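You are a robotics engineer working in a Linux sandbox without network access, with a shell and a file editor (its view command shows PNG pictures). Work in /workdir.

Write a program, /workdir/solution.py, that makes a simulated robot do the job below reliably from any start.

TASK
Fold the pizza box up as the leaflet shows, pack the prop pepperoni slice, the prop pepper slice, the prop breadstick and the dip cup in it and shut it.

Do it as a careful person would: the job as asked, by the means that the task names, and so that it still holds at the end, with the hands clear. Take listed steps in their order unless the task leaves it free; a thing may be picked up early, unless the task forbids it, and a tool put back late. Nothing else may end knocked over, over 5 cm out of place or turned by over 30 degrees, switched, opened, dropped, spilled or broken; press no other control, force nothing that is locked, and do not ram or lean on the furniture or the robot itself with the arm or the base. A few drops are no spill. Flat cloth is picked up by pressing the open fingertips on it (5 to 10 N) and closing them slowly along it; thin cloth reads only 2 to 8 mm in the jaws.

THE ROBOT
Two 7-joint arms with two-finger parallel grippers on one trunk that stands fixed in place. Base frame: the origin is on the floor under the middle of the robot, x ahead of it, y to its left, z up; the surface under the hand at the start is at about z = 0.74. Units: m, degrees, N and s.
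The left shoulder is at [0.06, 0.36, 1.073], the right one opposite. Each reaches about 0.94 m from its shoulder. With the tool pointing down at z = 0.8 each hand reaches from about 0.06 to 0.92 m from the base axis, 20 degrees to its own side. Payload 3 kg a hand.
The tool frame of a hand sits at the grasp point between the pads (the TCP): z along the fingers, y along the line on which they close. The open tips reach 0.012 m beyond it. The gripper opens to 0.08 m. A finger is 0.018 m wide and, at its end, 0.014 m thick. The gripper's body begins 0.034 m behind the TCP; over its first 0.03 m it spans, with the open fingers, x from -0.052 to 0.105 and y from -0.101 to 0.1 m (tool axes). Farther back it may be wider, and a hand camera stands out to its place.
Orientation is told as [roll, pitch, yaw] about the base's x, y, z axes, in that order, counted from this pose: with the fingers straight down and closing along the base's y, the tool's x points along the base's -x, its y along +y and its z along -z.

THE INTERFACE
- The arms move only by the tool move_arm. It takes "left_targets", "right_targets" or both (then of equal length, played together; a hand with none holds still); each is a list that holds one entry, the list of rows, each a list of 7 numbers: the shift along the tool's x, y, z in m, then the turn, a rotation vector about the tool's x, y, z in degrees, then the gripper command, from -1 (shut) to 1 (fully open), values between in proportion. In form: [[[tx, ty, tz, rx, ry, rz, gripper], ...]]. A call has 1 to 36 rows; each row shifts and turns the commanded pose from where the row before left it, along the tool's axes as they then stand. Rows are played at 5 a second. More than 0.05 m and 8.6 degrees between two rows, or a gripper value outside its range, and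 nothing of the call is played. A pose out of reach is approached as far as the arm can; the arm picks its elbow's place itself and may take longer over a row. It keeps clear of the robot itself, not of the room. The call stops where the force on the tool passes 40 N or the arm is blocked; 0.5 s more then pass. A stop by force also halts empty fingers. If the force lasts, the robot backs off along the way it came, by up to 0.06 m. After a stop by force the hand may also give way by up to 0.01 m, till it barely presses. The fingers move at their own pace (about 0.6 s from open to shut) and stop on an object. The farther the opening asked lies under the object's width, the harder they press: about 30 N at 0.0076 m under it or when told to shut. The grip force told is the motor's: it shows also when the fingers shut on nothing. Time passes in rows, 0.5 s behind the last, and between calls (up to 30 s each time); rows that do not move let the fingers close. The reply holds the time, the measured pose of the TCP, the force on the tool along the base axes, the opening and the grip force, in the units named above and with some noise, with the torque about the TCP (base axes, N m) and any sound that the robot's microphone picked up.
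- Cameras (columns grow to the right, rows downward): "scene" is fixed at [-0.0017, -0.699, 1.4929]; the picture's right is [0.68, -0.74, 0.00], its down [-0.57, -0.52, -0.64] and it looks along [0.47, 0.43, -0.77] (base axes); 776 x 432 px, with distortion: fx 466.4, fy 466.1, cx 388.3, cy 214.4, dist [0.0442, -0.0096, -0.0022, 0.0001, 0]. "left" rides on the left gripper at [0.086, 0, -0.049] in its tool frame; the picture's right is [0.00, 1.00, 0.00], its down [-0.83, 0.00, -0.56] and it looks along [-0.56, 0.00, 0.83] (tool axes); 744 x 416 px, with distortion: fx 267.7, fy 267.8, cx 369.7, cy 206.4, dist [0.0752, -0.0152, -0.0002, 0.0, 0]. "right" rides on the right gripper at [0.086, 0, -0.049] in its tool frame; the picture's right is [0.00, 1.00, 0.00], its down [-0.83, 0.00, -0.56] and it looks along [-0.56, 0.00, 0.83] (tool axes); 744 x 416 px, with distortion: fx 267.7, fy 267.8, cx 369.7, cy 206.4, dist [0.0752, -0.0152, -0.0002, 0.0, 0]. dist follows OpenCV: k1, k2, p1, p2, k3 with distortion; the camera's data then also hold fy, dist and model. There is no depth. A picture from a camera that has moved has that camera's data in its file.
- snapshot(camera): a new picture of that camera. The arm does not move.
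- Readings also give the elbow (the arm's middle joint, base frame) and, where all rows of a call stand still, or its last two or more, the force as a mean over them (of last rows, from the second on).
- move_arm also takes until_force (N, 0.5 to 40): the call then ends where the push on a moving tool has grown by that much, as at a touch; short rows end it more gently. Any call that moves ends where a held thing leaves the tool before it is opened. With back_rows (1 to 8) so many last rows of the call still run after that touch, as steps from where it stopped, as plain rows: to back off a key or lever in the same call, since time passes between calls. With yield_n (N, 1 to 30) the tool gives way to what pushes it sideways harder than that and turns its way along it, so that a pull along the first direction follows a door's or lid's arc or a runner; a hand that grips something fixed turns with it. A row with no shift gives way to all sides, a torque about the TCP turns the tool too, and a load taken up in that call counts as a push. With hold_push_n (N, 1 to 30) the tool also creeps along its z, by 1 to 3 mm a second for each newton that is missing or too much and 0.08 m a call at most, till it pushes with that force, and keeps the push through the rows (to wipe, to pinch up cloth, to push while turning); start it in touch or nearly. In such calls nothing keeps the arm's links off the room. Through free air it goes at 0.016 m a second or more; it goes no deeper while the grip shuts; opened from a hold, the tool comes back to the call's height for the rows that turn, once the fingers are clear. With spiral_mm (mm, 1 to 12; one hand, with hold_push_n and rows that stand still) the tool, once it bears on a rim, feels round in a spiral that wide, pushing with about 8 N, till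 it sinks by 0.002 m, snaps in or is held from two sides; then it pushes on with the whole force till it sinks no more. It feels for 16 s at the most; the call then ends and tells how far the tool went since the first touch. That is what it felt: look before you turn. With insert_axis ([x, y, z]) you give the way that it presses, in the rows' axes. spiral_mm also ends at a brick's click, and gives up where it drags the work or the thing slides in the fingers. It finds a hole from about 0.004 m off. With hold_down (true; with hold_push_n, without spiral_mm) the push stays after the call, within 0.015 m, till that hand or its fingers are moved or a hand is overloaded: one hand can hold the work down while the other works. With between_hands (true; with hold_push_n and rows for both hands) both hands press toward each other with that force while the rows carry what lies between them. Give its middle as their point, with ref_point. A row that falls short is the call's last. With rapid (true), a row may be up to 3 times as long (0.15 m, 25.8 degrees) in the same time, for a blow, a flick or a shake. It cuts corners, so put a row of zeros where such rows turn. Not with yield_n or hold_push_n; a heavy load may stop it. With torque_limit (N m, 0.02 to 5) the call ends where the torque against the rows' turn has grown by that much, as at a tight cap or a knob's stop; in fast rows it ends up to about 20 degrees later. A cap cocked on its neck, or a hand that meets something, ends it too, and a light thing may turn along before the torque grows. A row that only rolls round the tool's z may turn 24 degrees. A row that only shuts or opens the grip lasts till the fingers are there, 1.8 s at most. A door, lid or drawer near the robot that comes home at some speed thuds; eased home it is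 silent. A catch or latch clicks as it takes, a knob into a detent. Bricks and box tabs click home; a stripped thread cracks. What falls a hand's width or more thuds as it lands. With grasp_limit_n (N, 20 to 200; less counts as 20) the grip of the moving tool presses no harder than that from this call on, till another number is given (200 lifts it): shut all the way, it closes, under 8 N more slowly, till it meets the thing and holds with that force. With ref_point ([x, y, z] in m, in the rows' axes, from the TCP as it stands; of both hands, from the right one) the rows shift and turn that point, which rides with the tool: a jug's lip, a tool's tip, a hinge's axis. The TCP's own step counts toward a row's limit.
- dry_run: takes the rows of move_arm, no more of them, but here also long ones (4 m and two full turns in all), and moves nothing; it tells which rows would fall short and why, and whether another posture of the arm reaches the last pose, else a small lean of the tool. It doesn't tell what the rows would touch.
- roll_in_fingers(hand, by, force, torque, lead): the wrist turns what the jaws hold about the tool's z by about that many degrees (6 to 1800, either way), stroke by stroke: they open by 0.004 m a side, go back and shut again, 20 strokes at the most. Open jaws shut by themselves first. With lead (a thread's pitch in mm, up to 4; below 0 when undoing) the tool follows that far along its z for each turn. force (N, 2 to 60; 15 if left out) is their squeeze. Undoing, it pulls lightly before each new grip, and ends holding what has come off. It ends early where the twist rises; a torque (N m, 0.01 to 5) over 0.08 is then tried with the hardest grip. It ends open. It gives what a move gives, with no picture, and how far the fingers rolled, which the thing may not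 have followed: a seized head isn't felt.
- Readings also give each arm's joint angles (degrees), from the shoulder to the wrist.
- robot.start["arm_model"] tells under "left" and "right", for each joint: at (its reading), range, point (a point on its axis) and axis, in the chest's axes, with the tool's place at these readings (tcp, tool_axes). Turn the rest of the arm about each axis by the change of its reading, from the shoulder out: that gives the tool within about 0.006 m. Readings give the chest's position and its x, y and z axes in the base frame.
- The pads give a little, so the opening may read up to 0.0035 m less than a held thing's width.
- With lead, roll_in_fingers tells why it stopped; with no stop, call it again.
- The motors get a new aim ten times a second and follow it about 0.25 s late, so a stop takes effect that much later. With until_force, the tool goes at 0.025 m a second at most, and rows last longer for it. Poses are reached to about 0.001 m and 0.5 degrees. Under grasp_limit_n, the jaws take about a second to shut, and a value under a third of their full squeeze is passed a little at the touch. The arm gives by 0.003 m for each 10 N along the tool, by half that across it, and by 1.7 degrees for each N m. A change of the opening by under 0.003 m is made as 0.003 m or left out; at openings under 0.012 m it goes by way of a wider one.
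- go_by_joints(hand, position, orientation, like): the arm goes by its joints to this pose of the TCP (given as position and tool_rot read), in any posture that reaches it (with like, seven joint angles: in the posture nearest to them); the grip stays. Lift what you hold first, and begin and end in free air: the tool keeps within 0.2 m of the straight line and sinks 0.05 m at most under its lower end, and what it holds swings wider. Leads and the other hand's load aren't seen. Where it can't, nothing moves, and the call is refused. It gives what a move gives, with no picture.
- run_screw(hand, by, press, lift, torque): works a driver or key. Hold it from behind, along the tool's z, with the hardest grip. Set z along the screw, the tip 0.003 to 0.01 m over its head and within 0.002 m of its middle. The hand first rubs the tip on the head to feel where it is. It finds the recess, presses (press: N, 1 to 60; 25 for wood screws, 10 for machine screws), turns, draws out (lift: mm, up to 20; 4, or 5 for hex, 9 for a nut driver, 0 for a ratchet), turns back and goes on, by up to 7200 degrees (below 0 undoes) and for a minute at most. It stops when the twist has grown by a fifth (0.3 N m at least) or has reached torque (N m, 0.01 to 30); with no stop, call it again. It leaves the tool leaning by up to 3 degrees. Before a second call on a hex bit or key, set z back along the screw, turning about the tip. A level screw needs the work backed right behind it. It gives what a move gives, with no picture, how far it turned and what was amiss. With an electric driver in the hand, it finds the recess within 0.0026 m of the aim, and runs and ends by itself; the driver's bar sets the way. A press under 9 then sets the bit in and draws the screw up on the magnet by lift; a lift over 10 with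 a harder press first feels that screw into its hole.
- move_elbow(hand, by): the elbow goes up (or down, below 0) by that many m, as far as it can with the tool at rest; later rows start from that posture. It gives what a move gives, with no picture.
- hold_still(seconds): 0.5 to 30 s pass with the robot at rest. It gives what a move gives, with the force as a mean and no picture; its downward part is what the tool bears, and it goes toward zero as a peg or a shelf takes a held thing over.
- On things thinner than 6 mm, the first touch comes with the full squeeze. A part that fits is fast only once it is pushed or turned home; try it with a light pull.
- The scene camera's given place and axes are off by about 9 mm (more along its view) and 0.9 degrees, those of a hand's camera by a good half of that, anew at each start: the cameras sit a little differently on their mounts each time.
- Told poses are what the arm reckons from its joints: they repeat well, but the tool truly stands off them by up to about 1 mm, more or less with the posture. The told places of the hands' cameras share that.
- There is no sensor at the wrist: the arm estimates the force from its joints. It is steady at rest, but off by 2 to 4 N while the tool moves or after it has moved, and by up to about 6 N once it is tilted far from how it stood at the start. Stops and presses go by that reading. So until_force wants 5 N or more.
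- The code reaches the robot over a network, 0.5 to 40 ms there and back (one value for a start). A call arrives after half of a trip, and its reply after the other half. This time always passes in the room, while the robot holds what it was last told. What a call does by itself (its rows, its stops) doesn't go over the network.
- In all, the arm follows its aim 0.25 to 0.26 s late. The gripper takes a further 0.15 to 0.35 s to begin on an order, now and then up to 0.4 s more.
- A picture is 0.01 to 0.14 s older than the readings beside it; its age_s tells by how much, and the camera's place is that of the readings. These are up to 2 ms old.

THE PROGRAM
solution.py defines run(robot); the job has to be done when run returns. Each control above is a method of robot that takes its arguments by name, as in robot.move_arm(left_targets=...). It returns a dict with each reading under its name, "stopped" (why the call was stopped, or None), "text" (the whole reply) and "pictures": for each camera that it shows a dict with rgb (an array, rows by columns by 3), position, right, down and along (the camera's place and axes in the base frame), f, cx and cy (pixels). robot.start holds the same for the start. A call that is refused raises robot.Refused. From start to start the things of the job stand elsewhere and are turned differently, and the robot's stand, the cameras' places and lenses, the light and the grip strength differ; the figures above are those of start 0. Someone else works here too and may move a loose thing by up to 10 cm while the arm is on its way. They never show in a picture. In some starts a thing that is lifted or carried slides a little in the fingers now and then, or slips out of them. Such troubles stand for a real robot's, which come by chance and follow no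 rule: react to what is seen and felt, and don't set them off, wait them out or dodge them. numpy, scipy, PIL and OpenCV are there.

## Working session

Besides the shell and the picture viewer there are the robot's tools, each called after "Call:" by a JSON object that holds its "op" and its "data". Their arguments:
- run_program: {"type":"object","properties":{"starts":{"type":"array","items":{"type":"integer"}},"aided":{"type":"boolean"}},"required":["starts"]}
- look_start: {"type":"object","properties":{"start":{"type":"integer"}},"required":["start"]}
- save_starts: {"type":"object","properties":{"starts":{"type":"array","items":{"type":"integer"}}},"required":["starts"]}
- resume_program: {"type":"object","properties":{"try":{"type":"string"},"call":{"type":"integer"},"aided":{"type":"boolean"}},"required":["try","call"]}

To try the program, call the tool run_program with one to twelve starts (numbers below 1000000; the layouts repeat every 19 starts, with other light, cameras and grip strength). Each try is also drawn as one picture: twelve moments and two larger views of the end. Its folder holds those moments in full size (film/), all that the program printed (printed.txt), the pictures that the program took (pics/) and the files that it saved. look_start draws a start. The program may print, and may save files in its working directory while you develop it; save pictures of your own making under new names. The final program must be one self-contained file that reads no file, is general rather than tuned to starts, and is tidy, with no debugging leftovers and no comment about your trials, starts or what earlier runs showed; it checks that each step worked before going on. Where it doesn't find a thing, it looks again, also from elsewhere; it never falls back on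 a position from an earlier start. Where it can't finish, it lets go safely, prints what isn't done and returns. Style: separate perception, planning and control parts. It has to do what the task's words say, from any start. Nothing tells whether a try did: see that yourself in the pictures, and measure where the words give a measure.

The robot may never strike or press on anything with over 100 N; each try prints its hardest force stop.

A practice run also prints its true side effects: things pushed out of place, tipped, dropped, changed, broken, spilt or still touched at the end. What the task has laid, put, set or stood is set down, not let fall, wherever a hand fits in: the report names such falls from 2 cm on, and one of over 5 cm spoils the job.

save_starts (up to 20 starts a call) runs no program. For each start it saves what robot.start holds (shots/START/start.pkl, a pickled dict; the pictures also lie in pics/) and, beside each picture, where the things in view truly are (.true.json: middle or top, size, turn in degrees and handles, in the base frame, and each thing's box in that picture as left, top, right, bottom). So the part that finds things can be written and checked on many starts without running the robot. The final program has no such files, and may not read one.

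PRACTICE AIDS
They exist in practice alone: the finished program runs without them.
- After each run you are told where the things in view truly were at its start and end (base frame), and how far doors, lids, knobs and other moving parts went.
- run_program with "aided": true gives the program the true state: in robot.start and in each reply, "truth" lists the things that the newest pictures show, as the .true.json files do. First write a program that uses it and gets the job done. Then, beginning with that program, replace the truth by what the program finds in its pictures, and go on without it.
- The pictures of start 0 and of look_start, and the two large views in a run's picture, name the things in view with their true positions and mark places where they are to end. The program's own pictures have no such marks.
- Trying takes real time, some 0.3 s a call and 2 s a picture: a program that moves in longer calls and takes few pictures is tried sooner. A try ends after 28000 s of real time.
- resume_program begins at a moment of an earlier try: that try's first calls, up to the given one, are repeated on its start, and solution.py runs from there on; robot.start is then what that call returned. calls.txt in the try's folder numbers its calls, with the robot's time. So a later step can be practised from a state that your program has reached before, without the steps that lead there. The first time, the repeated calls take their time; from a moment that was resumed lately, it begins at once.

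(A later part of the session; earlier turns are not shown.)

```bash
cd /workdir && cat src/e_job.py dev/hook.py dev/build.py dev/p_dry.py
```

```text
# ======================================================================================
# The job
# ======================================================================================

FRONT = ('front wall', 'wall top', 'inner wall')
FRONT_SHAPES = ((0, 0), (8, 8), (25, 25), (45, 45), (80, 10), (70, 70), (70, 108), (87, 93))
LEAST_ANGLE = {'wall': 74, 'ear': 72, 'flap': 70, 'wing': 88}


def guesses(crease):
    """The states of the panels beyond a crease among which a look chooses."""
    if crease == 'front wall':
        return [dict(zip(FRONT, (a, *shape))) for a in range(0, 100, 4) for shape in FRONT_SHAPES]
    if crease == 'back wall':
        return [{'back wall': min(90, 0.78 * total) + d, 'lid': total - min(90, 0.78 * total) - d}
                for total in range(0, 188, 2) for d in (-20, -10, 0) if min(90, 0.78 * total) + d >= 0]
    return [{crease: a} for a in range(0, 130, 3)]


class Job:
    """Looks, decides what is to be done next, has it done and looks again."""

    def __init__(self, robot):
        self.arms = Arms(robot)
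        self.hands = Hands(self.arms)
        self.box = self.table = self.places = None
        self.props, self.packed = {}, {}

    def steps(self):
        return [('find the blank and the props', self.survey),
                ('lay the blank out', self.lay_out),
                ('fold the side walls', self.fold_sides),
                ('fold the ears', self.fold_ears),
                ('fold the front wall', self.fold_front),
                ('fold the flap and the wings', self.fold_lid_rim),
                ('stand the lid up', self.raise_lid),
                ('pack the props', self.pack),
                ('shut the box', self.shut)]

    # --- Looking

    def views_from(self, poses):
        self.hands.go(poses, self.box or Box(0, 0, 0))
        return [self.arms.view(hand) for hand in poses]

    def props_in(self, views):
        grid = Grid((550, 50), 560, 1.5)
        return best_sightings(views, grid, self.box, self.table.edge_room(grid.points) > 4)

    def survey(self):
        views = []
        for wide in (0, 1, -0.6):
            for poses in survey_poses(wide):
                views += self.views_from(poses)
            box = search_box(views[-6:], Box(550, -150, 0), 400, range(-180, 180, 6))
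            self.arms.mounts[:] = 0
            box, share = fit_box(views, box, reaches=(16, 10, 6, 4, 3, 2), mounts=self.arms.mounts)
            if share > 0.55:
                self.box, self.table = box, Table(views, box)
                self.places, self.props = working_places(self.table), self.props_in(views)
                if len(self.props) == len(KINDS):
                    return
            views = views if share > 0.55 else []
        raise Unfinished('the blank or a prop is nowhere to be seen')

    def calibrate(self):
        views = [view for poses in calibration_poses(self.box) + [viewing_poses(self.box)]
                 for view in self.views_from(poses)]
        mounts = self.arms.mounts.copy()
        box, share = fit_box(views, self.box, reaches=(8, 5, 3, 2, 2), mounts=self.arms.mounts)
        if share < 0.65:
            self.arms.mounts[:] = mounts
            raise Setback('the close views of the blank do not agree')
        self.box = box

    def look(self, *creases):
        """See where the box is now, and how these creases stand."""
        for higher in (0, 0, 60, 110):
            poses = {hand: shifted(pose, higher * Z) for hand, pose in viewing_poses(self.box).items()}
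            views = self.views_from(poses)
            box, share = self.estimate(views, self.box, creases)
            if share < 0.6:
                found = search_box(views, box, 150 + higher, range(-48, 49, 4))
                found = fit_box(views, found, reaches=(16, 10, 6, 4))[0]
                box, share = max((box, share), self.estimate(views, found, creases), key=lambda e: e[1])
            if share > 0.45:
                moved = np.linalg.norm((box.pose - self.box.pose) * [1, 1, 3])
                self.box = box
                if moved < 50:
                    self.props.update({kind: prop for kind, prop in self.props_in(views[:1]).items()
                                       if kind not in self.packed})
                    return
        raise Unfinished('the box is not to be seen')

    @staticmethod
    def estimate(views, box, creases):
        box = fit_box(views, box, reaches=(10, 5, 3))[0]
        for crease in creases:
            box = search_creases(views, box, crease, guesses(crease))
        return fit_box(views, box, [name for name in CREASES if abs(box.angles[name]) > 4], (4, 3, 2, 2))

    def find_prop(self, kind):
        """Look for a prop all over the table."""
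        for wide in (0, 1, -0.6):
            found = self.props_in([view for poses in survey_poses(wide) for view in self.views_from(poses)])
            self.props.update({name: prop for name, prop in found.items() if name not in self.packed})
            if kind in found:
                return
        raise Unfinished(f'the {kind} is nowhere to be seen')

    # --- Trying

    def achieve(self, what, is_done, action, creases=(), tries=4):
        """Repeat an action, which is told the number of its try, until a look shows that it is done."""
        for attempt in range(tries):
            if is_done():
                return
            try:
                action(attempt)
            except Setback as setback:
                print(f'{what}: {setback}')
                self.hands.back_off()
            self.look(*creases)
        if not is_done():
            raise Unfinished(f'could not {what}')

    def stands(self, name):
        return self.box.angles[name] > LEAST_ANGLE[name.split()[-1]]

    def front_is_rolled(self):
        return self.box.angles['wall top'] + self.box.angles['inner wall'] > 150

    # --- Keeping the box and the props where the hands can work

    def others(self, kind):
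        return [prop for name, prop in {**self.props, **self.packed}.items() if name != kind]

    def approach(self, kind):
        """Go above a prop, look at it from there and plan its grasp."""
        for _ in range(4):
            prop = self.props[kind]
            grasp = plan_grasp(prop, self.box, self.others(kind), self.table)
            if grasp is None:
                raise Unfinished(f'no hand can get at the {kind}')
            above = hovering(grasp.pose)
            self.hands.make_way(grasp.hand, [above])
            self.arms.move(grasp.hand, [standoff(above, self.table), above, above])
            grid = Grid(prop.pose, 260, 1.2)
            seen = best_sightings([self.arms.view(grasp.hand)], grid, self.box, self.table.edge_room(grid.points) > 4)
            self.props.update({name: p for name, p in seen.items() if name not in self.packed})
            if kind not in seen:
                self.find_prop(kind)
            elif np.linalg.norm(seen[kind].pose[:2] - prop.pose[:2]) < 12:
                again = plan_grasp(seen[kind], self.box, self.others(kind), self.table)
                if again and again.hand == grasp.hand:
                    return seen[kind], again
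        raise Setback(f'the {kind} does not stay where it is seen')

    def park(self, kind, prop, grasp):
        room = working_room(self.box, self.places, self.table.grid)
        pose = plan_parking(grasp, prop, self.others(kind), room, self.table)
        if pose is None:
            raise Unfinished(f'there is no room for the {kind}')
        goal = carried_to(grasp, prop, pose)
        height = 34 if max(self.box.angles.values()) < 10 else 64
        self.hands.pick_up(grasp, height)
        self.hands.carry(grasp, [standoff(self.arms.command[grasp.hand], self.table), shifted(goal, height * Z)])
        self.hands.set_down(grasp.hand, goal, min(OPEN, grasp.width + 14))
        self.props[kind] = prop._replace(pose=pose)

    def in_the_way(self):
        """The props that lie in the working room or beyond an upright grasp."""
        grid = self.table.grid
        room = grid.distance(working_room(self.box, self.places, grid))
        return [kind for kind, prop in self.props.items() if grid.look_up(room, prop_hull(prop)).min() < 4]

    def clear_room(self):
        def park_all(_):
            for kind in sorted(self.in_the_way(), key=lambda name: -self.props[name].pose[1]):
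                self.park(kind, *self.approach(kind))

        self.achieve('clear the props away', lambda: not self.in_the_way(), park_all, tries=5)

    def keep_place(self):
        """Clear the working room, and bring the box to its place if it is not there."""
        def is_there():
            return np.all(np.abs(self.box.pose - goal) < [14, 18, 4])

        def bring(_):
            self.clear_room()
            if self.front_is_rolled() or self.stands('near wall'):
                self.hands.drag(self.box, 'front wall' if self.front_is_rolled() else 'near wall', goal)
                self.box = self.box.moved_to(goal)
                return
            push = plan_push(self.box, goal, self.table, self.props.values())
            if push is None:
                raise Unfinished('the blank cannot be pushed to where both hands reach it')
            hand, path, expected = push
            self.hands.push(hand, path, self.table, self.box)
            self.box = expected

        goal = self.places[1 if self.front_is_rolled() else 0]
        self.clear_room()
        self.achieve('bring the box to its place', is_there, bring, tries=12)

    # --- The steps

    def lay_out(self):
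        self.look()
        self.keep_place()
        calibrated = []
        self.achieve('measure the blank', lambda: calibrated, lambda _: calibrated.append(self.calibrate()))

    def fold(self, name):
        def action(attempt):
            self.keep_place()
            self.hands.fold(self.box, name, min(attempt, 2), 4 * attempt if self.box.angles[name] > 60 else 0)

        self.achieve(f'fold the {name}', lambda: self.stands(name), action, [name], tries=5)

    def fold_sides(self):
        self.fold('near wall')
        self.fold('far wall')

    def fold_ears(self):
        for end in ('front', 'back'):
            ears = [f'{side} {end} ear' for side in ('far', 'near')]

            def action(attempt):
                self.keep_place()
                self.hands.fold_ears(self.box, end, [ear for ear in ears if not self.stands(ear)], 5 * attempt)

            self.achieve(f'fold the {end} ears', lambda: all(map(self.stands, ears)), action, ears)

    def fold_front(self):
        def action(_):
            if self.front_is_rolled():
                self.hands.line_up(self.box, {'left': wall_grip(self.box, 'front wall')})
                self.hands.hover('left', wall_grip(self.box, 'front wall'), self.box)
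                self.hands.click_front(self.box)
            else:
                self.keep_place()
                self.hands.roll_front(self.box)

        self.arms.clicks = 0
        self.achieve('lock the front wall', lambda: self.front_is_rolled() and self.arms.clicks, action, ['front wall'])

    def fold_lid_rim(self):
        for name in ('flap', 'near wing', 'far wing'):
            self.fold(name)

    def lid_angle(self):
        return self.box.angles['back wall'] + self.box.angles['lid']

    def raise_lid(self):
        def action(_):
            self.keep_place()
            self.hands.raise_lid(self.box)
            self.box = self.box.folded({'back wall': 40, 'lid': 11})

        self.achieve('stand the lid up', lambda: self.lid_angle() > 40, action, ['back wall'])

    def pack(self):
        for kind in KINDS:
            def action(_):
                prop, grasp = self.approach(kind)
                if not grasp.upright:
                    self.park(kind, prop, grasp)
                    return
                pose = slot_pose(grasp, prop, self.box)
                goal = carried_to(grasp, prop, pose, CARD)
                self.hands.pick_up(grasp, 64)
                self.hands.carry(grasp, [standoff(self.arms.command['left'], self.table), shifted(goal, 61 * Z)])
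                self.hands.set_down('left', goal, grasp.width + 7)
                self.packed[kind] = self.props.pop(kind)._replace(pose=pose)

            self.achieve(f'pack the {kind}', lambda: kind in self.packed, action, tries=6)

    def shut(self):
        def action(_):
            self.hands.shut_lid(self.box)

        self.achieve('shut the lid', lambda: self.lid_angle() > 175, action, ['back wall'])


def run(robot):
    job = Job(robot)
    steps = job.steps()
    for done, (_, step) in enumerate(steps):
        try:
            step()
        except (Setback, Unfinished) as reason:
            job.hands.back_off()
            print(f'Stopped: {reason}. Not done: {", ".join(name for name, _ in steps[done:])}.')
            return
    print('The box is folded, packed and shut.')


# ---- development hook ----
import pickle, time, traceback, os
np.set_printoptions(precision=1, suppress=True, linewidth=200)
TN={'left side':'far wall','right side':'near wall','left front ear':'far front ear','right front ear':'near front ear','left back ear':'far back ear','right back ear':'near back ear','front wall':'front wall','wall top':'wall top','inner wall':'inner wall','back wall':'back wall','lid':'lid','left lid wing':'far wing','right lid wing':'near wing','lid flap':'flap'}
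AB=dict(zip(TN.values(),'FS NS FFE NFE FBE NBE Fr Top In Bk Lid FW NW Fl'.split()))
TP={'far wall':(91.5,0),'near wall':(-91.5,0),'front wall':(0,96.5),'back wall':(0,-96.5),'lid':(0,-147.5),'wall top':(0,147.7),'inner wall':(0,154.4),'flap':(0,-330),'far wing':(86.9,-239.5),'near wing':(-86.9,-239.5),
 'far back ear':(117.7,-93.2),'near back ear':(-117.7,-93.2),'far front ear':(117.7,93.2),'near front ear':(-117.7,93.2)}
class Spy:
    def __init__(s,r,n0=0):
        s.r=r; s.start=r.start; s.Refused=r.Refused; s.n=n0; s.th={}; s.ang=dict.fromkeys(CREASES,0.); s.log=[]; s.w={}; s.trace=[]; s.clock=0; s.fmax=0
    def __getattr__(s,name):
        f=getattr(s.r,name)
        def g(**kw):
            o=f(**kw); s.n+=1
            if name=='snapshot':
                for t in o.get('truth',[]):
                    s.th[t['name']]=t
                    if t['name'][10:] in TN and 'now' in t: s.ang[TN[t['name'][10:]]]=t['now']
                s.log.append((s.n,kw['camera'],o.get('truth'),dict(s.w)))
            else:
                s.clock=o.get('clock',s.clock); s.w={k:v for k,v in o.items() if k.startswith(('left_','right_'))}
                fr=[x for x in traceback.extract_stack()[:-1] if x.name not in ('move','move_both','grip','wait','<module>')][-1]
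                s.trace.append(f"{s.n} {fr.name}:{fr.lineno} t={s.clock:.0f} "+' '.join(f"{h[0]} {np.array(o[h+'_position'])*1000-TABLE_ORIGIN} F{np.array(o[h+'_force'])} w{o[h+'_gripper_width']*1000:.1f}" for h in HANDS)+' '+' | '.join(l for l in o['text'].split('\n') if l.strip() and not l.startswith(('left_','right_','clock','chest','right joints','left joints','stops so far')))[:200])
            return o
        return g
    def true_box(s):
        b0=Box(0,0,0,s.ang); fr=b0.frames(); a=[];b=[]
        for n,t in s.th.items():
            k=TN.get(n[10:])
            if n=='pizza box': a.append((0,0)); b.append(t['centre'][:2])
            elif k and 'pivot' in t: R,o=fr[PANELS[k].parent]; a.append((R@[*TP[k],1.4]+o)[:2]); b.append(t['pivot'][:2])
        if len(a)<3: return None
        a=np.array(a,float); b=np.array(b)*1000; a0=a-a.mean(0); b0=b-b.mean(0)
        y=np.degrees(np.arctan2((a0[:,0]*b0[:,1]-a0[:,1]*b0[:,0]).sum(),(a0*b0).sum()))
        return Box(*(b.mean(0)-turn(Z,y)[:2,:2]@a.mean(0)),y,s.ang)
def run(robot):
    st=pickle.load(open(RESUME,'rb')) if RESUME else None
    spy=Spy(robot,st['n'] if st else 0); t0=time.time()
    if st: spy.start=spy.hold_still(seconds=0.5); spy.ang=st['ang']
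    job=Job(spy); cur=[0]; shown={}; shares=[]
    if st:
        job.arms.mounts[:]=st['mounts']; job.box=Box(*st['pose'],st['angles']); job.table=Table.__new__(Table); job.table.__dict__.update(st['table']); job.table.grid=Grid((550,-100),800,4.0)
        job.places=st['places']; job.props={k:Prop(*p) for k,p in st['props'].items()}; job.packed={k:Prop(*p) for k,p in st['packed'].items()}; job.arms.clicks=st['clicks']
        shown.update(job.box.angles)
    def save():
        tb={k:(np.float16(v) if k.startswith('from') else v) for k,v in job.table.__dict__.items() if k!='grid'}
        if not os.path.exists('table.pkl'): pickle.dump(tb,open('table.pkl','wb'))
        pickle.dump(dict(n=spy.n,ang=spy.ang,mounts=job.arms.mounts,pose=job.box.pose,angles=job.box.angles,places=job.places,props={k:tuple(p) for k,p in job.props.items()},packed={k:tuple(p) for k,p in job.packed.items()},clicks=job.arms.clicks,step=cur[0]),open(f'state_{spy.n}.pkl','wb'))
    def report(tag):
        tb=spy.true_box(); b=job.box
        ch=[c for c in CREASES if abs(b.angles[c]-shown.get(c,0))>3 or (tb and abs(b.angles[c]-tb.angles[c])>6)]; shown.update({c:b.angles[c] for c in ch})
        print(f"#{spy.n} t{spy.clock:.0f} {tag} q{shares[-1] if shares else 0:.2f} {b.pose}"+(f" err{b.pose-tb.pose} " if tb else ' ')+' '.join(f"{AB[c]}={b.angles[c]:.0f}"+(f"/{tb.angles[c]:.0f}" if tb else '') for c in ch))
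        save()
    look,est=job.look,job.estimate
    def estimate(*a):
        r=est(*a); shares.append(r[1]); return r
    def look2(*c,**k):
        spy.th={}; look(*c,**k); report('')
    job.look,job.estimate=look2,estimate
    park=job.park
    def park2(kind,prop,grasp):
        park(kind,prop,grasp); print(f'  park {kind[:9]} {prop.pose}->{job.props[kind].pose[:2]}'+('' if grasp.upright else f' {grasp.hand} lean w{grasp.width}'))
    job.park=park2
    bo=job.hands.back_off
    def bo2():
        print('   ',spy.trace[-1][:330]); bo()
    job.hands.back_off=bo2
    PATCH(job,spy)
    steps=job.steps()
    try:
        for i,(name,step) in enumerate(steps):
            if st and i<st['step']: continue
            cur[0]=i; step(); cur[0]=i+1
            if i<2: report(name[:4]+f' mounts {job.arms.mounts.ravel()}'*(i==1)+f' places {job.places[0][0]}'*(i==0))
            else: save()
            if i==STOP: break
        else: print('ALL DONE')
    except (Setback,Unfinished) as e:
        print('STOPPED',name,':',e); job.hands.back_off()
    except Exception: print(traceback.format_exc()[-1200:])
    print(f'clicks {job.arms.clicks} real {time.time()-t0:.0f}s')
    open('trace.txt','w').write('\n'.join(spy.trace)); pickle.dump(spy.log,open('truth.pkl','wb'))
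def PATCH(job,spy): pass
#!/usr/bin/env python
"""build.py final | build.py dev [stop=N] [resume=RUN:N] [patch=file]"""
import sys,glob,pickle,zlib,base64,os
src=''.join(open(f).read() for f in sorted(glob.glob('/workdir/src/*.py')))
if sys.argv[1]=='dev':
    o=dict(a.split('=') for a in sys.argv[2:])
    hook=open('/workdir/dev/hook.py').read(); res='None'
    if 'resume' in o:
        r,n=o['resume'].split(':'); d=glob.glob(f'/workdir/runs/{r}_*')[0]
        st=pickle.load(open(f'{d}/state_{n}.pkl','rb')); st['table']=pickle.load(open(f'{d}/table.pkl','rb'))
        res=repr(base64.b64encode(zlib.compress(pickle.dumps(st))).decode()); print(os.path.basename(d),n,'step',st['step'])
    hook=hook.replace("pickle.load(open(RESUME,'rb'))","pickle.loads(__import__('zlib').decompress(__import__('base64').b64decode(RESUME)))")
    src+=hook+f"STOP={o.get('stop',99)}\n"+(open('/workdir/dev/'+o['patch']).read() if 'patch' in o else '')+f"\nRESUME={res}\n"
compile(src,'solution.py','exec'); open('/workdir/solution.py','w').write(src); print(src.count('\n'),'lines')
import re
def dry(job,spy,plan):
    n=max(len(w) for w in plan.values()); kw={}
    for h,w in plan.items():
        at=job.arms.command[h]; rows=[]
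        for q in list(w)+[w[-1]]*(n-len(w)):
            rows.append([float(x) for x in (*(at.axes.T@(q.position-at.position)/1000),*Rotation.from_matrix(at.axes.T@q.axes).as_rotvec(degrees=True),(40 if q.opening is None else q.opening)/40-1)]); at=q
        kw[h+'_targets']=[rows]
    t=spy.r.dry_run(**kw)['text']
    return sorted({int(x) for x in re.findall(r'row (\d+)',t)}),t
def PATCH(job,spy):
    def scan():
        for name,pose in (('near wall',(430,-110,0)),('near wall',(500,-110,0)),('near wall',(540,-110,0)),('near wall',(500,-110,15)),('near wall',(430,-110,15)),('far wall',(430,-110,0)),('far wall',(500,-110,0)),('far wall',(540,-110,0)),('far wall',(500,-110,15)),('near wing',(430,-20,0)),('near wing',(500,60,0)),('far wing',(430,-20,0)),('far wing',(500,60,0)),('far wing',(540,110,0))):
            b=Box(*pose); f=FOLDS[name]; c=Crease(b,name); pp=pin_pose(b,f.pin); e=f.height
            job.hands.go(viewing_poses(b),b); job.hands.line_up(b,{f.hand:c.pad(e+8,130),f.pin.hand:pp}); job.arms.move(f.pin.hand,[hovering(pp,90)])
            o=[]; over,away=c.bending(f.peak); w=job.arms.command[f.hand]; sg=OUTWARD[f.hand]
            for q in (c.pad(e+8,130),c.pad(e+8,70),c.pad(e-6,0),over[0],over[14],over[-1],c.back(e/2,70,f.lean),away[-1]):
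                dv=list(range(60,-61,-10))
                bad,t=dry(job,spy,{f.pin.hand:[pp],f.hand:[w,shifted(q,sg*120*b.axes[:,1])]+[shifted(q,sg*d*b.axes[:,1]) for d in dv]})
                o.append((-dv[bad[0]-3] if bad[0]>2 else 'X') if bad else '>'); o[-1]=str(o[-1])+('r' if bad and 'other arm' not in t else '')
            print(name,pose,' '.join(o),np.array(job.arms.reading[f.pin.hand+'_elbow'])*1000)
            job.arms.lift(f.pin.hand)
        raise Unfinished('end')
    job.fold_sides=scan
```

```bash
cd /workdir && cat src/b_perception.py
```

```text
# ======================================================================================
# Perception
# ======================================================================================

TABLE_TINT = -0.15      # log(blue / red), counted from the table's, above which a pixel is table
FOOD_TINT = -0.62       # ... below which it is one of the coloured props
PEPPER_GREEN = -0.52    # log(green / red), counted likewise, that most of the pepper topping exceeds
MOUNT_SPREAD = np.array([3.5, 3.5, 3.5, 0.4, 0.4, 0.4])


class View:
    """A picture of a hand camera. mount is that camera's error of place and axes, shared by its views."""

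    def __init__(self, hand, picture, mount, fingers):
        self.hand, self.mount = hand, mount
        self.told_position = np.asarray(picture['position']) * 1000 - TABLE_ORIGIN
        told = np.column_stack([picture['right'], picture['down'], picture['along']])
        self.told_axes = Rotation.from_matrix(told).as_matrix()
        self.focal = np.array([picture['f'], picture.get('fy', picture['f'])])
        self.centre = np.array([picture['cx'], picture['cy']])
        self.distortion = picture.get('dist', np.zeros(5))
        rgb = np.float32(picture['rgb'])
        self.red = rgb[..., 0].copy()
        self.usable = np.ones(self.red.shape, np.float32)
        for finger in fingers:
            outline = cv2.convexHull(np.int32(self.project(finger)))
            cv2.fillConvexPoly(self.usable, outline, 0)
        soft = cv2.blur(rgb, (3, 3)) + 4
        tint, greenness = np.log(soft[..., 2] / soft[..., 0]), np.log(soft[..., 1] / soft[..., 0])
        table = (self.usable > 0) & (tint > np.percentile(tint[self.usable > 0], 98) - 0.12)
        self.tint, self.greenness = tint - np.median(tint[table]), greenness - np.median(greenness[table])

    @property
    def position(self):
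        return self.told_position + self.told_axes @ self.mount[:3]

    @property
    def axes(self):
        return self.told_axes @ cv2.Rodrigues(np.radians(self.mount[3:]))[0]

    def project(self, points):
        """Pixels of points of the table frame; far outside the picture for points behind the lens."""
        local = (points - self.position) @ self.axes
        depth = np.maximum(local[..., 2], 1e-3)
        x, y = local[..., 0] / depth, local[..., 1] / depth
        r = np.minimum(x * x + y * y, 3.5)
        k1, k2, p1, p2, k3 = self.distortion
        scale = 1 + r * (k1 + r * (k2 + r * k3))
        x, y = np.clip(x, -9, 9), np.clip(y, -9, 9)
        bent = np.stack([x * scale + 2 * p1 * x * y + p2 * (r + 2 * x * x),
                         y * scale + p1 * (r + 2 * y * y) + 2 * p2 * x * y], -1)
        return bent * self.focal + self.centre

    def sample(self, image, pixels):
        pixels = np.float32(pixels)
        flat = pixels.reshape(-1, pixels.shape[-2], 2)
        return cv2.remap(image, flat, None, cv2.INTER_LINEAR).reshape(pixels.shape[:-1])

    def from_above(self, grid):
        """The tint, and where it is seen, over a grid on the table."""
        pixels = self.project(raised(grid.points, 0))
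        return self.sample(self.tint, pixels), self.sample(self.usable, pixels) > 0.99

    def on_table(self, points):
        """Where points seem to lie on the table, seen from this camera."""
        eye = self.position
        return eye[:2] + (points[:, :2] - eye[:2]) * (eye[2] / np.maximum(eye[2] - points[:, 2:], 30))


class Grid:
    """A square raster on the table: columns along x, rows along y."""

    def __init__(self, middle, reach, step):
        self.step = step
        ticks = step * np.arange(-int(reach / step), int(reach / step) + 1)
        self.points = np.stack(np.meshgrid(ticks + middle[0], ticks + middle[1]), -1)
        self.shape = self.points.shape[:2]

    def cells(self, points):
        return (np.asarray(points)[..., :2] - self.points[0, 0]) / self.step

    def places(self, cells):
        return cells * self.step + self.points[0, 0]

    def paint(self, shapes):
        """Mask of the convex hulls of these sets of points."""
        mask = np.zeros(self.shape, np.uint8)
        for shape in shapes:
            cv2.fillConvexPoly(mask, cv2.convexHull(np.int32(self.cells(shape) * 16)), 1, shift=4)
        return mask

    def grown(self, mask, by):
        size = 2 * int(round(by / self.step)) + 1
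        return cv2.dilate(np.uint8(mask), cv2.getStructuringElement(cv2.MORPH_ELLIPSE, (size, size)))

    def distance(self, mask):
        """Distance of each cell from the mask."""
        return cv2.distanceTransform(np.uint8(mask == 0), cv2.DIST_L2, 5) * self.step

    def look_up(self, image, points):
        column, row = np.moveaxis(np.int32(np.round(self.cells(points))), -1, 0)
        return image[np.clip(row, 0, self.shape[0] - 1), np.clip(column, 0, self.shape[1] - 1)]


# --- The box: its outline is searched from above, then its edges are fitted ---------------

class EdgeModel:
    """Points along the edges of the panels, and the planes that bound each panel."""

    def __init__(self, spacing=9.0):
        points, tangents, owners = [], [], []
        self.planes = np.zeros((len(PANELS), 9, 4))
        self.planes[..., 3] = 1
        self.white = np.ones((len(PANELS), 9), bool)
        for i, (name, panel) in enumerate(PANELS.items()):
            self.planes[i, :2] = [(0, 0, 1, CARD), (0, 0, -1, 0)]
            joined = [panel] * bool(panel.parent) + [p for p in PANELS.values() if p.parent == name]
            for k, (a, b) in enumerate(zip(panel.outline, np.roll(panel.outline, -1, 0))):
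                tangent = raised(unit(b - a), 0)
                normal = np.cross(tangent, Z)
                self.planes[i, 2 + k] = (*normal, normal[:2] @ a)
                self.white[i, 2 + k] = any(np.abs((np.array([a, b]) - p.crease[:2]) @ p.outward[:2]).max() < 0.1
                                           for p in joined)
                count = int(np.linalg.norm(b - a) / spacing)
                for share in (np.arange(count) + 0.5) / max(count, 1):
                    for z in (0, CARD):
                        points.append(raised(a + share * (b - a), z))
                        tangents.append(tangent)
                        owners.append(i)
        self.points, self.tangents, self.owners = np.array(points), np.array(tangents), np.array(owners)
        self.carried = {crease: np.array([hangs_on(name, crease) for name in PANELS]) for crease in CREASES}

    def cast(self, axes, origins, eye, targets):
        """What the rays from the eye to the targets meet first: is it the box, is it white, how far."""
        normals = np.einsum('pij,pkj->pki', axes, self.planes[..., :3])
        room = self.planes[..., 3] - np.einsum('pki,pi->pk', normals, eye - origins)
        closing = (np.float32(targets - eye) @ np.float32(normals.reshape(-1, 3).T)).reshape(-1, *room.shape)
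        reach = np.float32(room) / np.where(closing == 0, np.float32(1e-9), closing)
        entries = np.where(closing < 0, reach, np.float32(0))
        entry, leaving = entries.max(2), np.where(closing >= 0, reach, np.float32(9)).min(2)
        entry = np.where((entry < leaving) & (entry > 0), entry, np.inf)
        rays, first = np.arange(len(targets)), entry.argmin(1)
        hit = np.isfinite(entry[rays, first])
        return hit, hit & self.white[first, entries[rays, first].argmax(1)], entry[rays, first]

    def visible(self, view, box, only=None):
        """The edge points that a view should show as white card next to a cut edge or the table."""
        axes, origins = map(np.array, zip(*box.frames().values()))
        chosen = np.ones(len(self.owners), bool) if only is None else self.carried[only][self.owners]
        owners = self.owners[chosen]
        points = np.einsum('nij,nj->ni', axes[owners], self.points[chosen]) + origins[owners]
        tangents = np.einsum('nij,nj->ni', axes[owners], self.tangents[chosen])
        keep = view.sample(view.usable, view.project(points)[:, None] + SURROUND).min(1) > 0.99
        owners, points, tangents = owners[keep], points[keep], tangents[keep]
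        if not len(points):
            return None
        eye = view.position
        across = unit(np.cross(points - eye, tangents))
        pixel = ((points - eye) @ view.axes[:, 2] / view.focal[0])[:, None] * across
        offsets = np.array([-2.0, -0.1, 0.1, 0.8, -0.8, 2.0])[:, None, None]
        hit, white, depth = (a.reshape(len(offsets), -1) for a in
                             self.cast(axes, origins, eye, (points + offsets * pixel).reshape(-1, 3)))
        forward = white[0] & white[1] & ~white[2] & ~white[3]
        backward = white[5] & white[2] & ~white[1] & ~white[4]
        keep = (forward | backward) & (np.minimum(depth[1], depth[2]) > 0.985)
        if not keep.any():
            return None
        outward = np.where(forward[:, None], across, -across)[keep]
        points, pixels = points[keep], view.project(points[keep])
        along = unit(view.project(points + tangents[keep]) - pixels)
        normals = along[:, ::-1] * [1, -1]
        normals *= np.sign(np.sum(normals * (view.project(points + outward) - pixels), 1))[:, None]
        return Edges(owners[keep], points, pixels, normals, ~np.where(forward, hit[5], hit[0])[keep])


Edges = namedtuple('Edges', 'owners points pixels normals on_table')
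SURROUND = np.array([(-4, -4), (-4, 4), (4, -4), (4, 4)])
EDGES = EdgeModel()


def measure_edges(view, edges, reach):
    """For each edge point: how many pixels out a step from bright to dark lies, and whether there is one."""
    steps = np.arange(-reach - 3, reach + 3.1, 0.5)
    lines = edges.pixels[:, None] + steps[:, None] * edges.normals[:, None]
    aside = edges.normals[:, None, ::-1] * [1, -1]
    red = np.mean([view.sample(view.red, lines + k * aside) for k in (-2, -1, 0, 1, 2)], 0)
    table = view.sample(view.tint, lines) > TABLE_TINT
    drop = red[:, 4:-8] - red[:, 8:-4]
    contrast = drop / (red[:, 4:-8] + 10)
    good = (contrast > 0.1) & ~table[:, :-12]
    good[:, 1:-1] &= (drop[:, 1:-1] >= drop[:, :-2]) & (drop[:, 1:-1] >= drop[:, 2:])
    good[:, [0, -1]] = False
    if reach > 4:
        good &= table[:, 12:] | ~edges.on_table[:, None]
    offsets = steps[6:-6]
    merit = good * np.minimum(contrast, 0.3) * np.exp(-0.5 * (offsets / reach) ** 2)
    rows, best = np.arange(len(merit)), np.clip(merit.argmax(1), 1, len(offsets) - 2)
    before, peak, after = (drop[rows, best + k] for k in (-1, 0, 1))
    fine = 0.25 * (after - before) / np.maximum(2 * peak - before - after, 1e-3)
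    return offsets[best] + np.clip(fine, -0.5, 0.5), merit.max(1) > 0


def edge_slopes(view, box, edges, creases):
    """How the edge points move across the picture with the box's pose, its creases and the camera's mount."""
    pull = np.stack([np.sum((view.project(edges.points + 0.1 * axis) - edges.pixels) * edges.normals, 1) / 0.1
                     for axis in (X, Y, Z)], 1)
    frames = box.frames()
    columns = [pull[:, 0], pull[:, 1], np.radians(np.cross(edges.points - box.origin, pull)[:, 2])]
    for name in creases:
        axes, origin = frames[name]
        lever = edges.points - (axes @ PANELS[name].crease + origin)
        torque = np.cross(lever, pull) @ (axes @ np.cross(PANELS[name].outward, Z))
        columns.append(np.radians(torque) * EDGES.carried[name][edges.owners])
    mount = np.zeros((len(pull), len(HANDS), 6))
    mount[:, HANDS.index(view.hand)] = -np.hstack([
        pull @ view.axes, np.radians(np.cross(edges.points - view.position, pull)) @ view.axes])
    return np.hstack([np.stack(columns, 1), mount.reshape(len(pull), -1)])


def fit_box(views, box, creases=(), reaches=(8, 5, 3, 2, 2), mounts=None):
    """Fit the box's pose and these creases to the pictures; given the mounts, correct those as well.

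    Returns the box and the share of its expected edge points that were found.
    """
    first, share = box, 0.0
    for reach in reaches:
        slopes, offsets, expected = [], [], 0
        for view in views:
            edges = EDGES.visible(view, box)
            if edges:
                offset, found = measure_edges(view, edges, reach)
                slopes.append(edge_slopes(view, box, edges, creases)[found])
                offsets.append(offset[found])
                expected += len(found)
        if sum(map(len, offsets)) < 20:
            return first, 0.0
        slopes, offsets = np.vstack(slopes), np.concatenate(offsets)
        drift = [*(box.pose - first.pose), *(box.angles[c] - first.angles[c] for c in creases)]
        spread = [30, 30, 10] + [4] * len(creases)
        if mounts is None:
            slopes = slopes[:, :len(drift)]
        else:
            drift, spread = drift + [*mounts.ravel()], spread + [*MOUNT_SPREAD] * len(HANDS)
        stiffness = 1 / np.square(spread)
        step = np.zeros(len(drift))
        for scale in (reach, reach / 2, reach / 4, reach / 4):
            weights = 1 / (1 + ((offsets - slopes @ step) / scale) ** 2)
            step = np.linalg.solve(slopes.T * weights @ slopes + np.diag(stiffness),
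                                   slopes.T @ (weights * offsets) - stiffness * drift)
        share = np.sum(np.abs(offsets - slopes @ step) < 1.3) / expected
        box = box.moved_to(box.pose + step[:3]).folded(
            {c: box.angles[c] + d for c, d in zip(creases, step[3:])})
        if mounts is not None:
            mounts += step[-mounts.size:].reshape(mounts.shape)
    return box, share


def agreement(views, box, only=None):
    """How well the pictures bear out the edges of the box, or of the panels beyond one crease."""
    total = 0.0
    for view in views:
        edges = EDGES.visible(view, box, only)
        if edges:
            offset, found = measure_edges(view, edges, 2.5)
            total += np.sum(found * np.exp(-0.5 * (offset / 1.5) ** 2) - 0.3)
    return total


def covers_table(views, box, only):
    """How much of the panels beyond a crease would stand where the pictures show bare table."""
    points = np.vstack([0.75 * corners + 0.25 * corners.mean(0)
                        for name, corners in zip(PANELS, box.corners()) if hangs_on(name, only)])
    return sum(np.sum((view.sample(view.tint, pixels) > TABLE_TINT) & (view.sample(view.usable, pixels) > 0.99))
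               for view in views for pixels in [view.project(points)])


def search_creases(views, box, crease, guesses):
    """The box with the guess (angles by crease, all beyond this one) that suits the pictures best."""
    boxes = [box.folded(guess) for guess in guesses]
    return max(boxes, key=lambda b: agreement(views, b, crease) - 2 * covers_table(views, b, crease))


def search_box(views, box, reach, turns, step=6.0):
    """The place near the box's where its outline best matches what is not table."""
    size = step * int(470 / step)
    area, patch = Grid(box.origin, reach + size, step), Grid(box.origin, size, step)
    seen = [np.float32(np.where(tint > TABLE_TINT, -1, 1) * usable)
            for tint, usable in (view.from_above(area) for view in views)]
    best = (-np.inf, box.pose)
    for angle in turns:
        corners = box.moved_to(box.pose + [0, 0, angle]).corners()
        score = 0
        for view, image in zip(views, seen):
            shape = patch.paint([view.on_table(c) for c in corners])
            core = 1 - patch.grown(1 - shape, 30)
            pattern = np.float32(2.0 * shape - patch.grown(shape, 30) - 0.7 * core)
            score = score + cv2.matchTemplate(image, pattern, cv2.TM_CCORR)
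        _, top, _, cell = cv2.minMaxLoc(score)
        shift = (np.array(cell) - (len(score) - 1) / 2) * step
        best = max(best, (top, box.pose + [*shift, angle]), key=lambda b: b[0])
    return box.moved_to(best[1])


# --- The props and the table ------------------------------------------------------------

BEARINGS = np.array([heading(a)[:2] for a in range(0, 360, 3)]).T


def fit_prop(view, outline, kind, z):
    """Lay the outline of a kind of prop, standing at the height z, over one seen from above."""
    extent = (outline @ BEARINGS).max(0)

    def misfit(guess):
        swell = guess[3]
        gaps = (view.on_table(prop_hull(Prop(kind, guess[:3], 0), z)) @ BEARINGS).max(0) + swell - extent
        return np.append(gaps, 5 * swell)

    middle, _, angle = cv2.minAreaRect(np.float32(outline))
    best = min((least_squares(misfit, [*middle, angle + extra, 0], max_nfev=20) for extra in (0, 90)),
               key=lambda fit: fit.cost)
    return Prop(kind, best.x[:3], np.sqrt(np.mean(best.fun ** 2)))


def name_slice(view, prop, z):
    """Tell the slices apart by their topping: green rings or red discs."""
    topping = np.array([(x, y, z + 16) for x in np.arange(-20, 21, 1.0) for y in np.arange(-29, 30, 1.0)])
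    pixels = view.project(topping @ turn(Z, prop.pose[2]).T + raised(prop.pose[:2], 0))
    green = np.percentile(view.sample(view.greenness, pixels), 25) > PEPPER_GREEN
    return prop._replace(kind='pepper slice' if green else 'pepperoni slice')


def find_props(view, grid, box, within=None, z=0.0):
    """The props that a view shows whole on a grid, inside the mask within."""
    tint, usable = view.from_above(grid)
    if within is not None:
        usable &= within
    food = usable & (tint < FOOD_TINT)
    card = grid.grown(grid.paint([view.on_table(c) for c in box.corners()]), 6) > 0
    pale = usable & (tint < TABLE_TINT) & ~card & (grid.grown(food, 5) == 0)
    props = []
    for kinds, mask in ((('pepper slice', 'breadstick'), food), (('dip cup',), pale)):
        mask = cv2.morphologyEx(np.uint8(mask), cv2.MORPH_OPEN, np.ones((5, 5), np.uint8))
        for contour in cv2.findContours(mask, cv2.RETR_EXTERNAL, cv2.CHAIN_APPROX_NONE)[0]:
            if not 1100 < cv2.contourArea(contour) * grid.step ** 2 < 12000:
                continue
            outline = grid.places(contour[:, 0])
            blob = grid.paint([outline])
            ring = grid.grown(blob, 8) > grid.grown(blob, 4)
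            if not usable[ring].all() or np.mean(((tint > TABLE_TINT) | card)[ring]) < 0.6:
                continue
            prop = min((fit_prop(view, outline, kind, z) for kind in kinds), key=lambda p: p.misfit)
            if prop.misfit < 2.5:
                props.append(name_slice(view, prop, z) if 'slice' in prop.kind else prop)
    return props


def best_sightings(views, grid, box, within):
    """Each kind of prop that the views show, as its steepest and cleanest view has it."""
    sightings = [(np.linalg.norm(view.position[:2] - prop.pose[:2]) + 150 * prop.misfit, prop)
                 for view in views for prop in find_props(view, grid, box, within)]
    props = {}
    for _, prop in sorted(sightings, key=lambda sighting: sighting[0]):
        if all(np.linalg.norm(prop.pose[:2] - other.pose[:2]) > 25 for other in props.values()):
            props.setdefault(prop.kind, prop)
    return props


class Table:
    """The table top as a map: how far each place is from its edge and from things that stay on it."""

    def __init__(self, views, box):
        self.grid = grid = Grid((550, -100), 800, 4.0)
        above = [view.from_above(grid) for view in views]
        bare = np.uint8(np.any([usable & (tint > TABLE_TINT) for tint, usable in above], 0))
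        bare = cv2.morphologyEx(bare, cv2.MORPH_OPEN, np.ones((3, 3), np.uint8))
        blank = grid.grown(grid.paint(box.corners()), 12)
        contours = cv2.findContours(bare | blank, cv2.RETR_EXTERNAL, cv2.CHAIN_APPROX_SIMPLE)[0]
        self.outline = grid.places(cv2.convexHull(max(contours, key=cv2.contourArea))[:, 0])
        top = grid.paint([self.outline])
        self.from_edge = grid.distance(1 - top)
        covered = np.uint8((self.from_edge > 12) & (bare == 0) & (blank == 0))
        covered = cv2.morphologyEx(covered, cv2.MORPH_OPEN, np.ones((23, 23), np.uint8))
        self.fixed = covered & np.any([usable for _, usable in above], 0)
        self.from_fixed = grid.distance(self.fixed)

    def edge_room(self, points):
        return self.grid.look_up(self.from_edge, points)

    def fixed_room(self, points):
        """Distance of points from the leaflet, which stands like a tent and leans away from the robot."""
        return self.grid.look_up(self.from_fixed, points - 0.3 * points[..., 2:] * X)
```

```bash
cd /workdir && cat dev/fold.py dev/e1.py | cut -c1-260; tail -12 runs/063_*/trace.txt | cut -c1-420
```

```text
FT=14.5; CT=2.8
YAW={'left':-90,'right':90}
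def wait(A,t): A.last=A.r.hold_still(seconds=t)
def sync(A,h): A.cmd[h]=A.pose(h)
def park(A,h,z=170):
    p,R=A.cmd[h]; up=p.copy(); up[2]=max(p[2],0.74+0.13)
    A.move(h,[(up,R),A.at((-40,270 if h=='left' else -400,z),A.O(YAW[h]))],step=0.045)
def hold(A,h,u,v,yaw=None,lean=None,deg=0,w=0,force=27,hi=130,against=(0,0)):
    R=A.O(YAW[h] if yaw is None else yaw,lean,deg); Rb=A.B.T@R; z=CT+abs(Rb[2,1])*(FT+w/2)+abs(Rb[2,0])*6
    A.move(h,[A.at((u,v,hi),R,w/40-1),A.at((u,v,z+10),R)],step=0.045); sync(A,h)
    d=np.array([0.06,0.36 if h=='left' else -0.36,0])-A.P(u,v,0)*[1,1,0]; d=A.B.T@unit(d)*0.3-Z
    p=np.array([u,v,z]); dep=min(10,force*0.45)
    A.move(h,[A.at(p+Z*3,R),A.at(p,R),A.at(p+d*dep,R),(None,None)],step=0.004)
    dep+=np.clip((force-A.last[h+'_force'][2])*0.5,-3,7)
    A.move(h,[A.at(p+d*dep,R),A.at(p+d*dep-np.array([*against,0])*2.5,R)],step=0.0013); A.rep(h,'hold')
def need(A,n,lo):
    if A.ang.get(n,0)<lo: raise SystemExit(f'FAILED {n}')
def pry(A,h,hp,n,L,yaw,bite=5.5,lean=2.3,trace=False):
    n=np.array([n[0],n[1],0.]); hp=np.array([hp[0],hp[1],0.])
    R=A.O(yaw,-n,lean); sg=-np.sign((A.B.T@R[:,1])@n); off=np.array((0,sg*40,12))
    K=lambda s,z:A.at(hp+n*s+Z*z,R,1,off=off)
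    def q():
        p,Q=A.pose(h); d=A.B.T@(p+Q@off/1000-A.c)*1000-hp; return d@n,d[2]
    A.move(h,[K(-L-8,130),K(-L-8,20),K(-L-8,8)],step=0.045); sync(A,h)
    A.move(h,[K(-L-6,3),K(-L-6,1),K(-L-6,-1.2)]); zt=q()[1]; z0=zt-0.2
    A.move(h,[K(-L+b,z0) for b in (-6,-4,-2,-1,0,1,2,3)]); e,z1=q()
    s0=e+L-0.2
    for top,lap,b,dwell in ((32,0,bite,4),(50,5,bite-2,2)):
        if lap: w=[K(s0-L-5,15),K(s0-L-5,6),K(s0-L-4,z0+1.2)]+[K(s0-L+x,z0+0.8) for x in np.arange(-1,b+.1,0.9)]
        else: w=[K(s0-L+x,z0) for x in np.linspace(3-s0,b,5)[1:]]
        for th in [2,5]+list(np.linspace(10,top,int((top-10)/7)+1)): w.append(K(s0-(L-b)*cosd(th),max(z0+.8,zt+(L-b)*sind(th)-lap*min(1,th/20))))
        A.move(h,w); wait(A,dwell); s,z=q()
        if trace: print(f'   pry zt {zt:.1f} z1 {z1:.1f} edge {s0:.1f} r {np.hypot(s-s0,z-zt):.1f} F',np.round(A.B.T@np.array(A.last[h+'_force']),1)); A.state('top',update=False)
        A.move(h,[K(s0-(L+4)*cosd(top),(L+4)*sind(top)),K(-L-8,(L+4)*sind(top))])
        if trace: A.state('pried',update=False)
    return s0
def bend(A,h,hp,n,L,peak,yaw,dwell=10,lap=11,lean=8,lean_end=12,trace=False):
    n=np.array([n[0],n[1],0.]); hp=np.array([hp[0],hp[1],0.]); r=L-13
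    def K(s,z,ln=lean):
        R=A.O(yaw,-n,ln); sg=np.sign((A.B.T@R[:,1])@n)
        return A.at(hp+n*s+Z*z,R,-1,off=(0,sg*FT,12))
    def face(th,rad): return (-rad*cosd(th)-1.4*sind(th),1.4+rad*sind(th)-1.4*cosd(th))
    d=lap*np.tan(np.radians(lean))
    w=[K(-L-12,45),(None,None),K(-L-10,22),K(-L-8,13),K(-L-6,9),K(-L-2,8)]
    for th in np.linspace(20,76,8):
        s,z=face(th,L); w.append(K(s+d,z-lap))
    ths=np.linspace(90,peak,6)
    for i,th in enumerate(ths): w.append(K(*face(th,r),lean+(lean_end-lean)*i/5))
    A.move(h,w); wait(A,dwell)
    if trace: A.rep(h,'peak'); A.state('peak',update=False)
    A.move(h,[K(*face(th,r),lean_end) for th in ths[-2::-2]]+[K(-L*0.4,r),K(-L*0.5,r+10),K(-L*0.5,130)],step=0.045)
def fold(A,h,hp,n,L,peak,yaw,trace=False,bite=5.5,**kw):
    s0=pry(A,h,hp,n,L,yaw,bite=bite,trace=trace)
    bend(A,h,np.array(hp)+np.array(n)*s0,n,L,peak,yaw,trace=trace,**kw)
def ear(A,h,su,sv,peak,z=11,r=46,dwell=10,trace=False):
    def C(psi,gap=0,dz=0):
        H=np.array([su*(91.5+1.5),sv*93.2,0])
        e=np.array([-su*sind(psi),sv*cosd(psi),0]); n=np.array([su*cosd(psi),sv*sind(psi),0])
        corner=np.array([su*9*np.clip(cosd(psi)*4,-1,1),sv*FT*min(1,sind(psi)*4),0])
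        return A.at(H+e*r+n*(1.4+gap)+corner+Z*(z+dz),A.O(0,n,np.interp(psi,[0,60,90,120],[12,14,14,6])),-1)
    A.move(h,[C(0,18,110),C(0,18,15),C(0,18)],step=0.045); sync(A,h)
    for a0,a1 in ((0,50),(50,100),(100,peak)):
        A.move(h,[C(a) for a in np.linspace(a0,a1,7)])
        if trace: A.state(f'{a1}',update=False)
    wait(A,dwell)
    if trace: A.rep(h,'peak'); A.state('peak',update=False)
    A.move(h,[C(a) for a in np.linspace(peak,80,8)[1:]]+[C(80,6),C(80,6),C(80,6,110)],step=0.045)
def lift(A,h,z=130):
    p,R=A.cmd[h]; q=p.copy(); q[2]=max(p[2],0.74+z/1000); m=A.pose(h)[0]+Z*0.004
    A.move(h,[(m,R),(q,R)],step=0.045)
def carry(A,h,su,v,c,yaw,side=82):
    R=A.O(YAW[h]); g=(su*(91.5+2),v,26)
    A.move(h,[A.at((su*97,v,130),R,0),A.at((su*97,v,26),R),A.at(g,R,-1),(None,None),(None,None),(None,None)],step=0.045); A.rep(h,'grip')
    A.frame(c,yaw); R=A.O(YAW[h])
    A.move(h,[A.at(g,R)],step=0.02,turn=3)
    A.move(h,[(None,None,-0.2),(None,None),(None,None),A.at((g[0],v,130),R)],step=0.045)
import re,time
def dry(A,plan):
    n=max(len(w) for w in plan.values()); kw={}
    for h,w in plan.items():
        p,R=A.cmd[h]; rows=[]
        for wp in list(w)+[None]*(n-len(w)):
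            q,Q=(p,R) if wp is None else wp[:2]
            g=1 if wp is None or len(wp)<3 or wp[2] is None else wp[2]
            rows.append([float(x) for x in (*(R.T@(q-p)),*np.degrees(Rot.from_matrix(R.T@Q).as_rotvec()),g)]); p,R=q,Q
        kw[h+'_targets']=[rows]
    return A.r.dry_run(**kw)
def pushpath(A,hp,n,L,yaw,peak=143):
    n=np.array([n[0],n[1],0.]); hp=np.array([hp[0],hp[1],0.])
    def K(s,z,ln,pad):
        R=A.O(yaw,-n,ln); sg=np.sign((A.B.T@R[:,1])@n)
        return A.at(hp+n*s+Z*z,R,1 if pad else -1,off=(0,-sg*40 if pad else sg*FT,12))
    r=L-13
    return [K(-L-8,130,2.3,1),K(-L+6,0,2.3,1),K(-(L-6)*cosd(50),35,2.3,1),K(-L,7,8,0),K(0,r,8,0),K(-r*cosd(peak),r*sind(peak),20,0)]
def chain(th,ph,r,off=-1.4):
    e=lambda a:np.array([cosd(a),sind(a)]); a=th+ph
    return np.array([96.5,1.4])+51.2*e(th)+6.7*e(th+ph/2)+r*e(a)+off*e(a+90)
def gripwall(A,h,su,v,z=22):
    R=A.O(YAW[h]); g=(su*91.5,v,z)
    A.move(h,[A.at((su*96,v,130),R,-0.1),A.at((su*96,v,z),R),A.at(g,R,-1),(None,None),(None,None),(None,None)],step=0.045); A.rep(h,'grip')
    return g,R
def pitched(A,g,R,a):
    T=rot(X,a); o=np.array([0,-96.5,0])
    return A.at(o+T@(np.array(g)-o),A.B@T@A.B.T@R)
def lidpt(T,s,off=1.4,share=None):
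    lam=T/2
    for i in range(8): lam=T/(2+51*cosd(lam)/160) if share is None else T-share
    e=lambda a:np.array([-cosd(a),sind(a)]); b=T-lam
    return np.array([-96.5,1.4])+51*e(b)+s*e(T)+off*e(T-90)
def gripfront(A,h='left',z=25):
    R=A.O(0); g=(0,93.2,z)
    A.move(h,[A.at((0,93,130),R,-0.3),A.at(g,R),(None,None,-1)]+[(None,None)]*4,step=0.045)
    return g,R
def pitchedf(A,g,R,a):
    T=rot(X,-a); o=np.array([0,98,0])
    return A.at(o+T@(np.array(g)-o),A.B@T@A.B.T@R)
def lp(T,s,off=1.4): return lidpt(T,s,off,share=min(90,T*0.72))
def run(robot):
    try: go(robot)
    except SystemExit as e: print(e)
def go(robot):
    A=Dev(robot); A.state()
    park(A,'right')
    hold(A,'left',60,14,yaw=-180,lean=(0,1),deg=24,w=16,against=(1,0))
    fold(A,'right',(-91.5,-25),(1,0),51.2,155,90)
    A.state('peak'); lift(A,'left'); park(A,'left'); A.state('near'); need(A,'right side',60)
    carry(A,'right',-1,-20,(0.5,-0.11),180); park(A,'right'); A.state('carried')
    hold(A,'right',-58,-15,yaw=0,w=80,against=(-1,0))
    fold(A,'left',(91.5,20),(-1,0),51.2,155,-90,bite=7)
    lift(A,'right'); A.state('far'); need(A,'left side',60)
    for sv in (1,-1):
        h,o=('left','right') if sv>0 else ('right','left')
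        A.both({h:[A.at((100,sv*150,150),A.O(0))],o:[A.at((0,-sv*152,150),A.O(0))]},step=0.045)
        hold(A,o,0,-sv*152,yaw=0,w=70,force=25)
        for su in (1,-1):
            ear(A,h,su,sv,150,trace=su>0); A.state('ear')
        lift(A,o)
    A.state('ears'); A.snap('left'); A.snap('scene'); wait(A,0.5)
195 pin:1199 t=285 l [550.3 -78.2  32.9] F[0.6 0.8 1.4] w16.2 r [ 391.1 -385.9  293.2] F[2.8 2.  0. ] w79.5 
196 pin:1202 t=286 l [552.5 -73.6  21.2] F[ 1.1 -2.2 17.3] w15.0 r [ 391.1 -385.7  293.2] F[2.9 2.3 0.1] w79.5 
197 pin:1204 t=288 l [552.1 -73.2  20.5] F[ 6.3 -3.  21.9] w14.6 r [ 391.1 -385.7  293.2] F[2.8 2.1 0. ] w79.5 
198 pry:1211 t=290 l [551.7 -73.   20.5] F[ 4.9 -2.5 22.6] w14.6 r [ 381.2 -151.   183.9] F[ 1.8  1.2 -1.6] w79.5 right hand out of reach, approached as far as the arm can: row 9 (row 9: the arm would meet the other arm; short by 0.018 m and 0.0 degrees)
199 pry:1213 t=291 l [551.7 -73.   20.5] F[ 5.3 -2.7 22.3] w14.6 r [ 381.4 -151.2  183.8] F[ 1.3  1.6 -0.9] w79.5 right hand out of reach, approached as far as the arm can: row 1 (row 1: the arm would meet the other arm; short by 0.042 m and 0.0 degrees)
200 draw_out:1154 t=293 l [550.3 -52.  141.2] F[0.4 0.1 2. ] w16.2 r [ 381.6 -151.2  183.7] F[ 1.3  1.7 -1.3] w79.5 
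201 draw_out:1154 t=296 l [550.4 -52.2 141.1] F[ 0.7 -0.2  1.7] w16.2 r [ 376.1 -175.8  404.1] F[2.5 1.1 0.2] w79.5 
202 go:1104 t=297 l [550.3 -52.2 141.1] F[ 0.7 -0.2  1.8] w16.2 r [ 376.  -175.7  404. ] F[2.5 1.3 0.2] w79.5 
203 go:1105 t=299 l [546.1  45.6 141.1] F[1.8 0.8 2.1] w16.2 r [ 385.  -386.8  403.8] F[ 1.7  1.3 -2. ] w79.5 
204 go:1106 t=304 l [407.2  39.3 239.2] F[0.2 0.1 1.8] w79.8 r [ 420.5 -385.1  410.2] F[ 3.6  0.8 -0.4] w79.5 
207 draw_out:1154 t=306 l [407.6  39.8 288.6] F[0.1 0.5 0.9] w79.8 r [ 420.3 -384.9  410.1] F[ 3.5  0.8 -0.4] w79.5 
208 draw_out:1154 t=310 l [407.5  39.6 288.5] F[-0.5  0.5  0.8] w79.8 r [ 416.5 -409.5  629.9] F[ 2.5  1.4 -1.7] w79.5 
```

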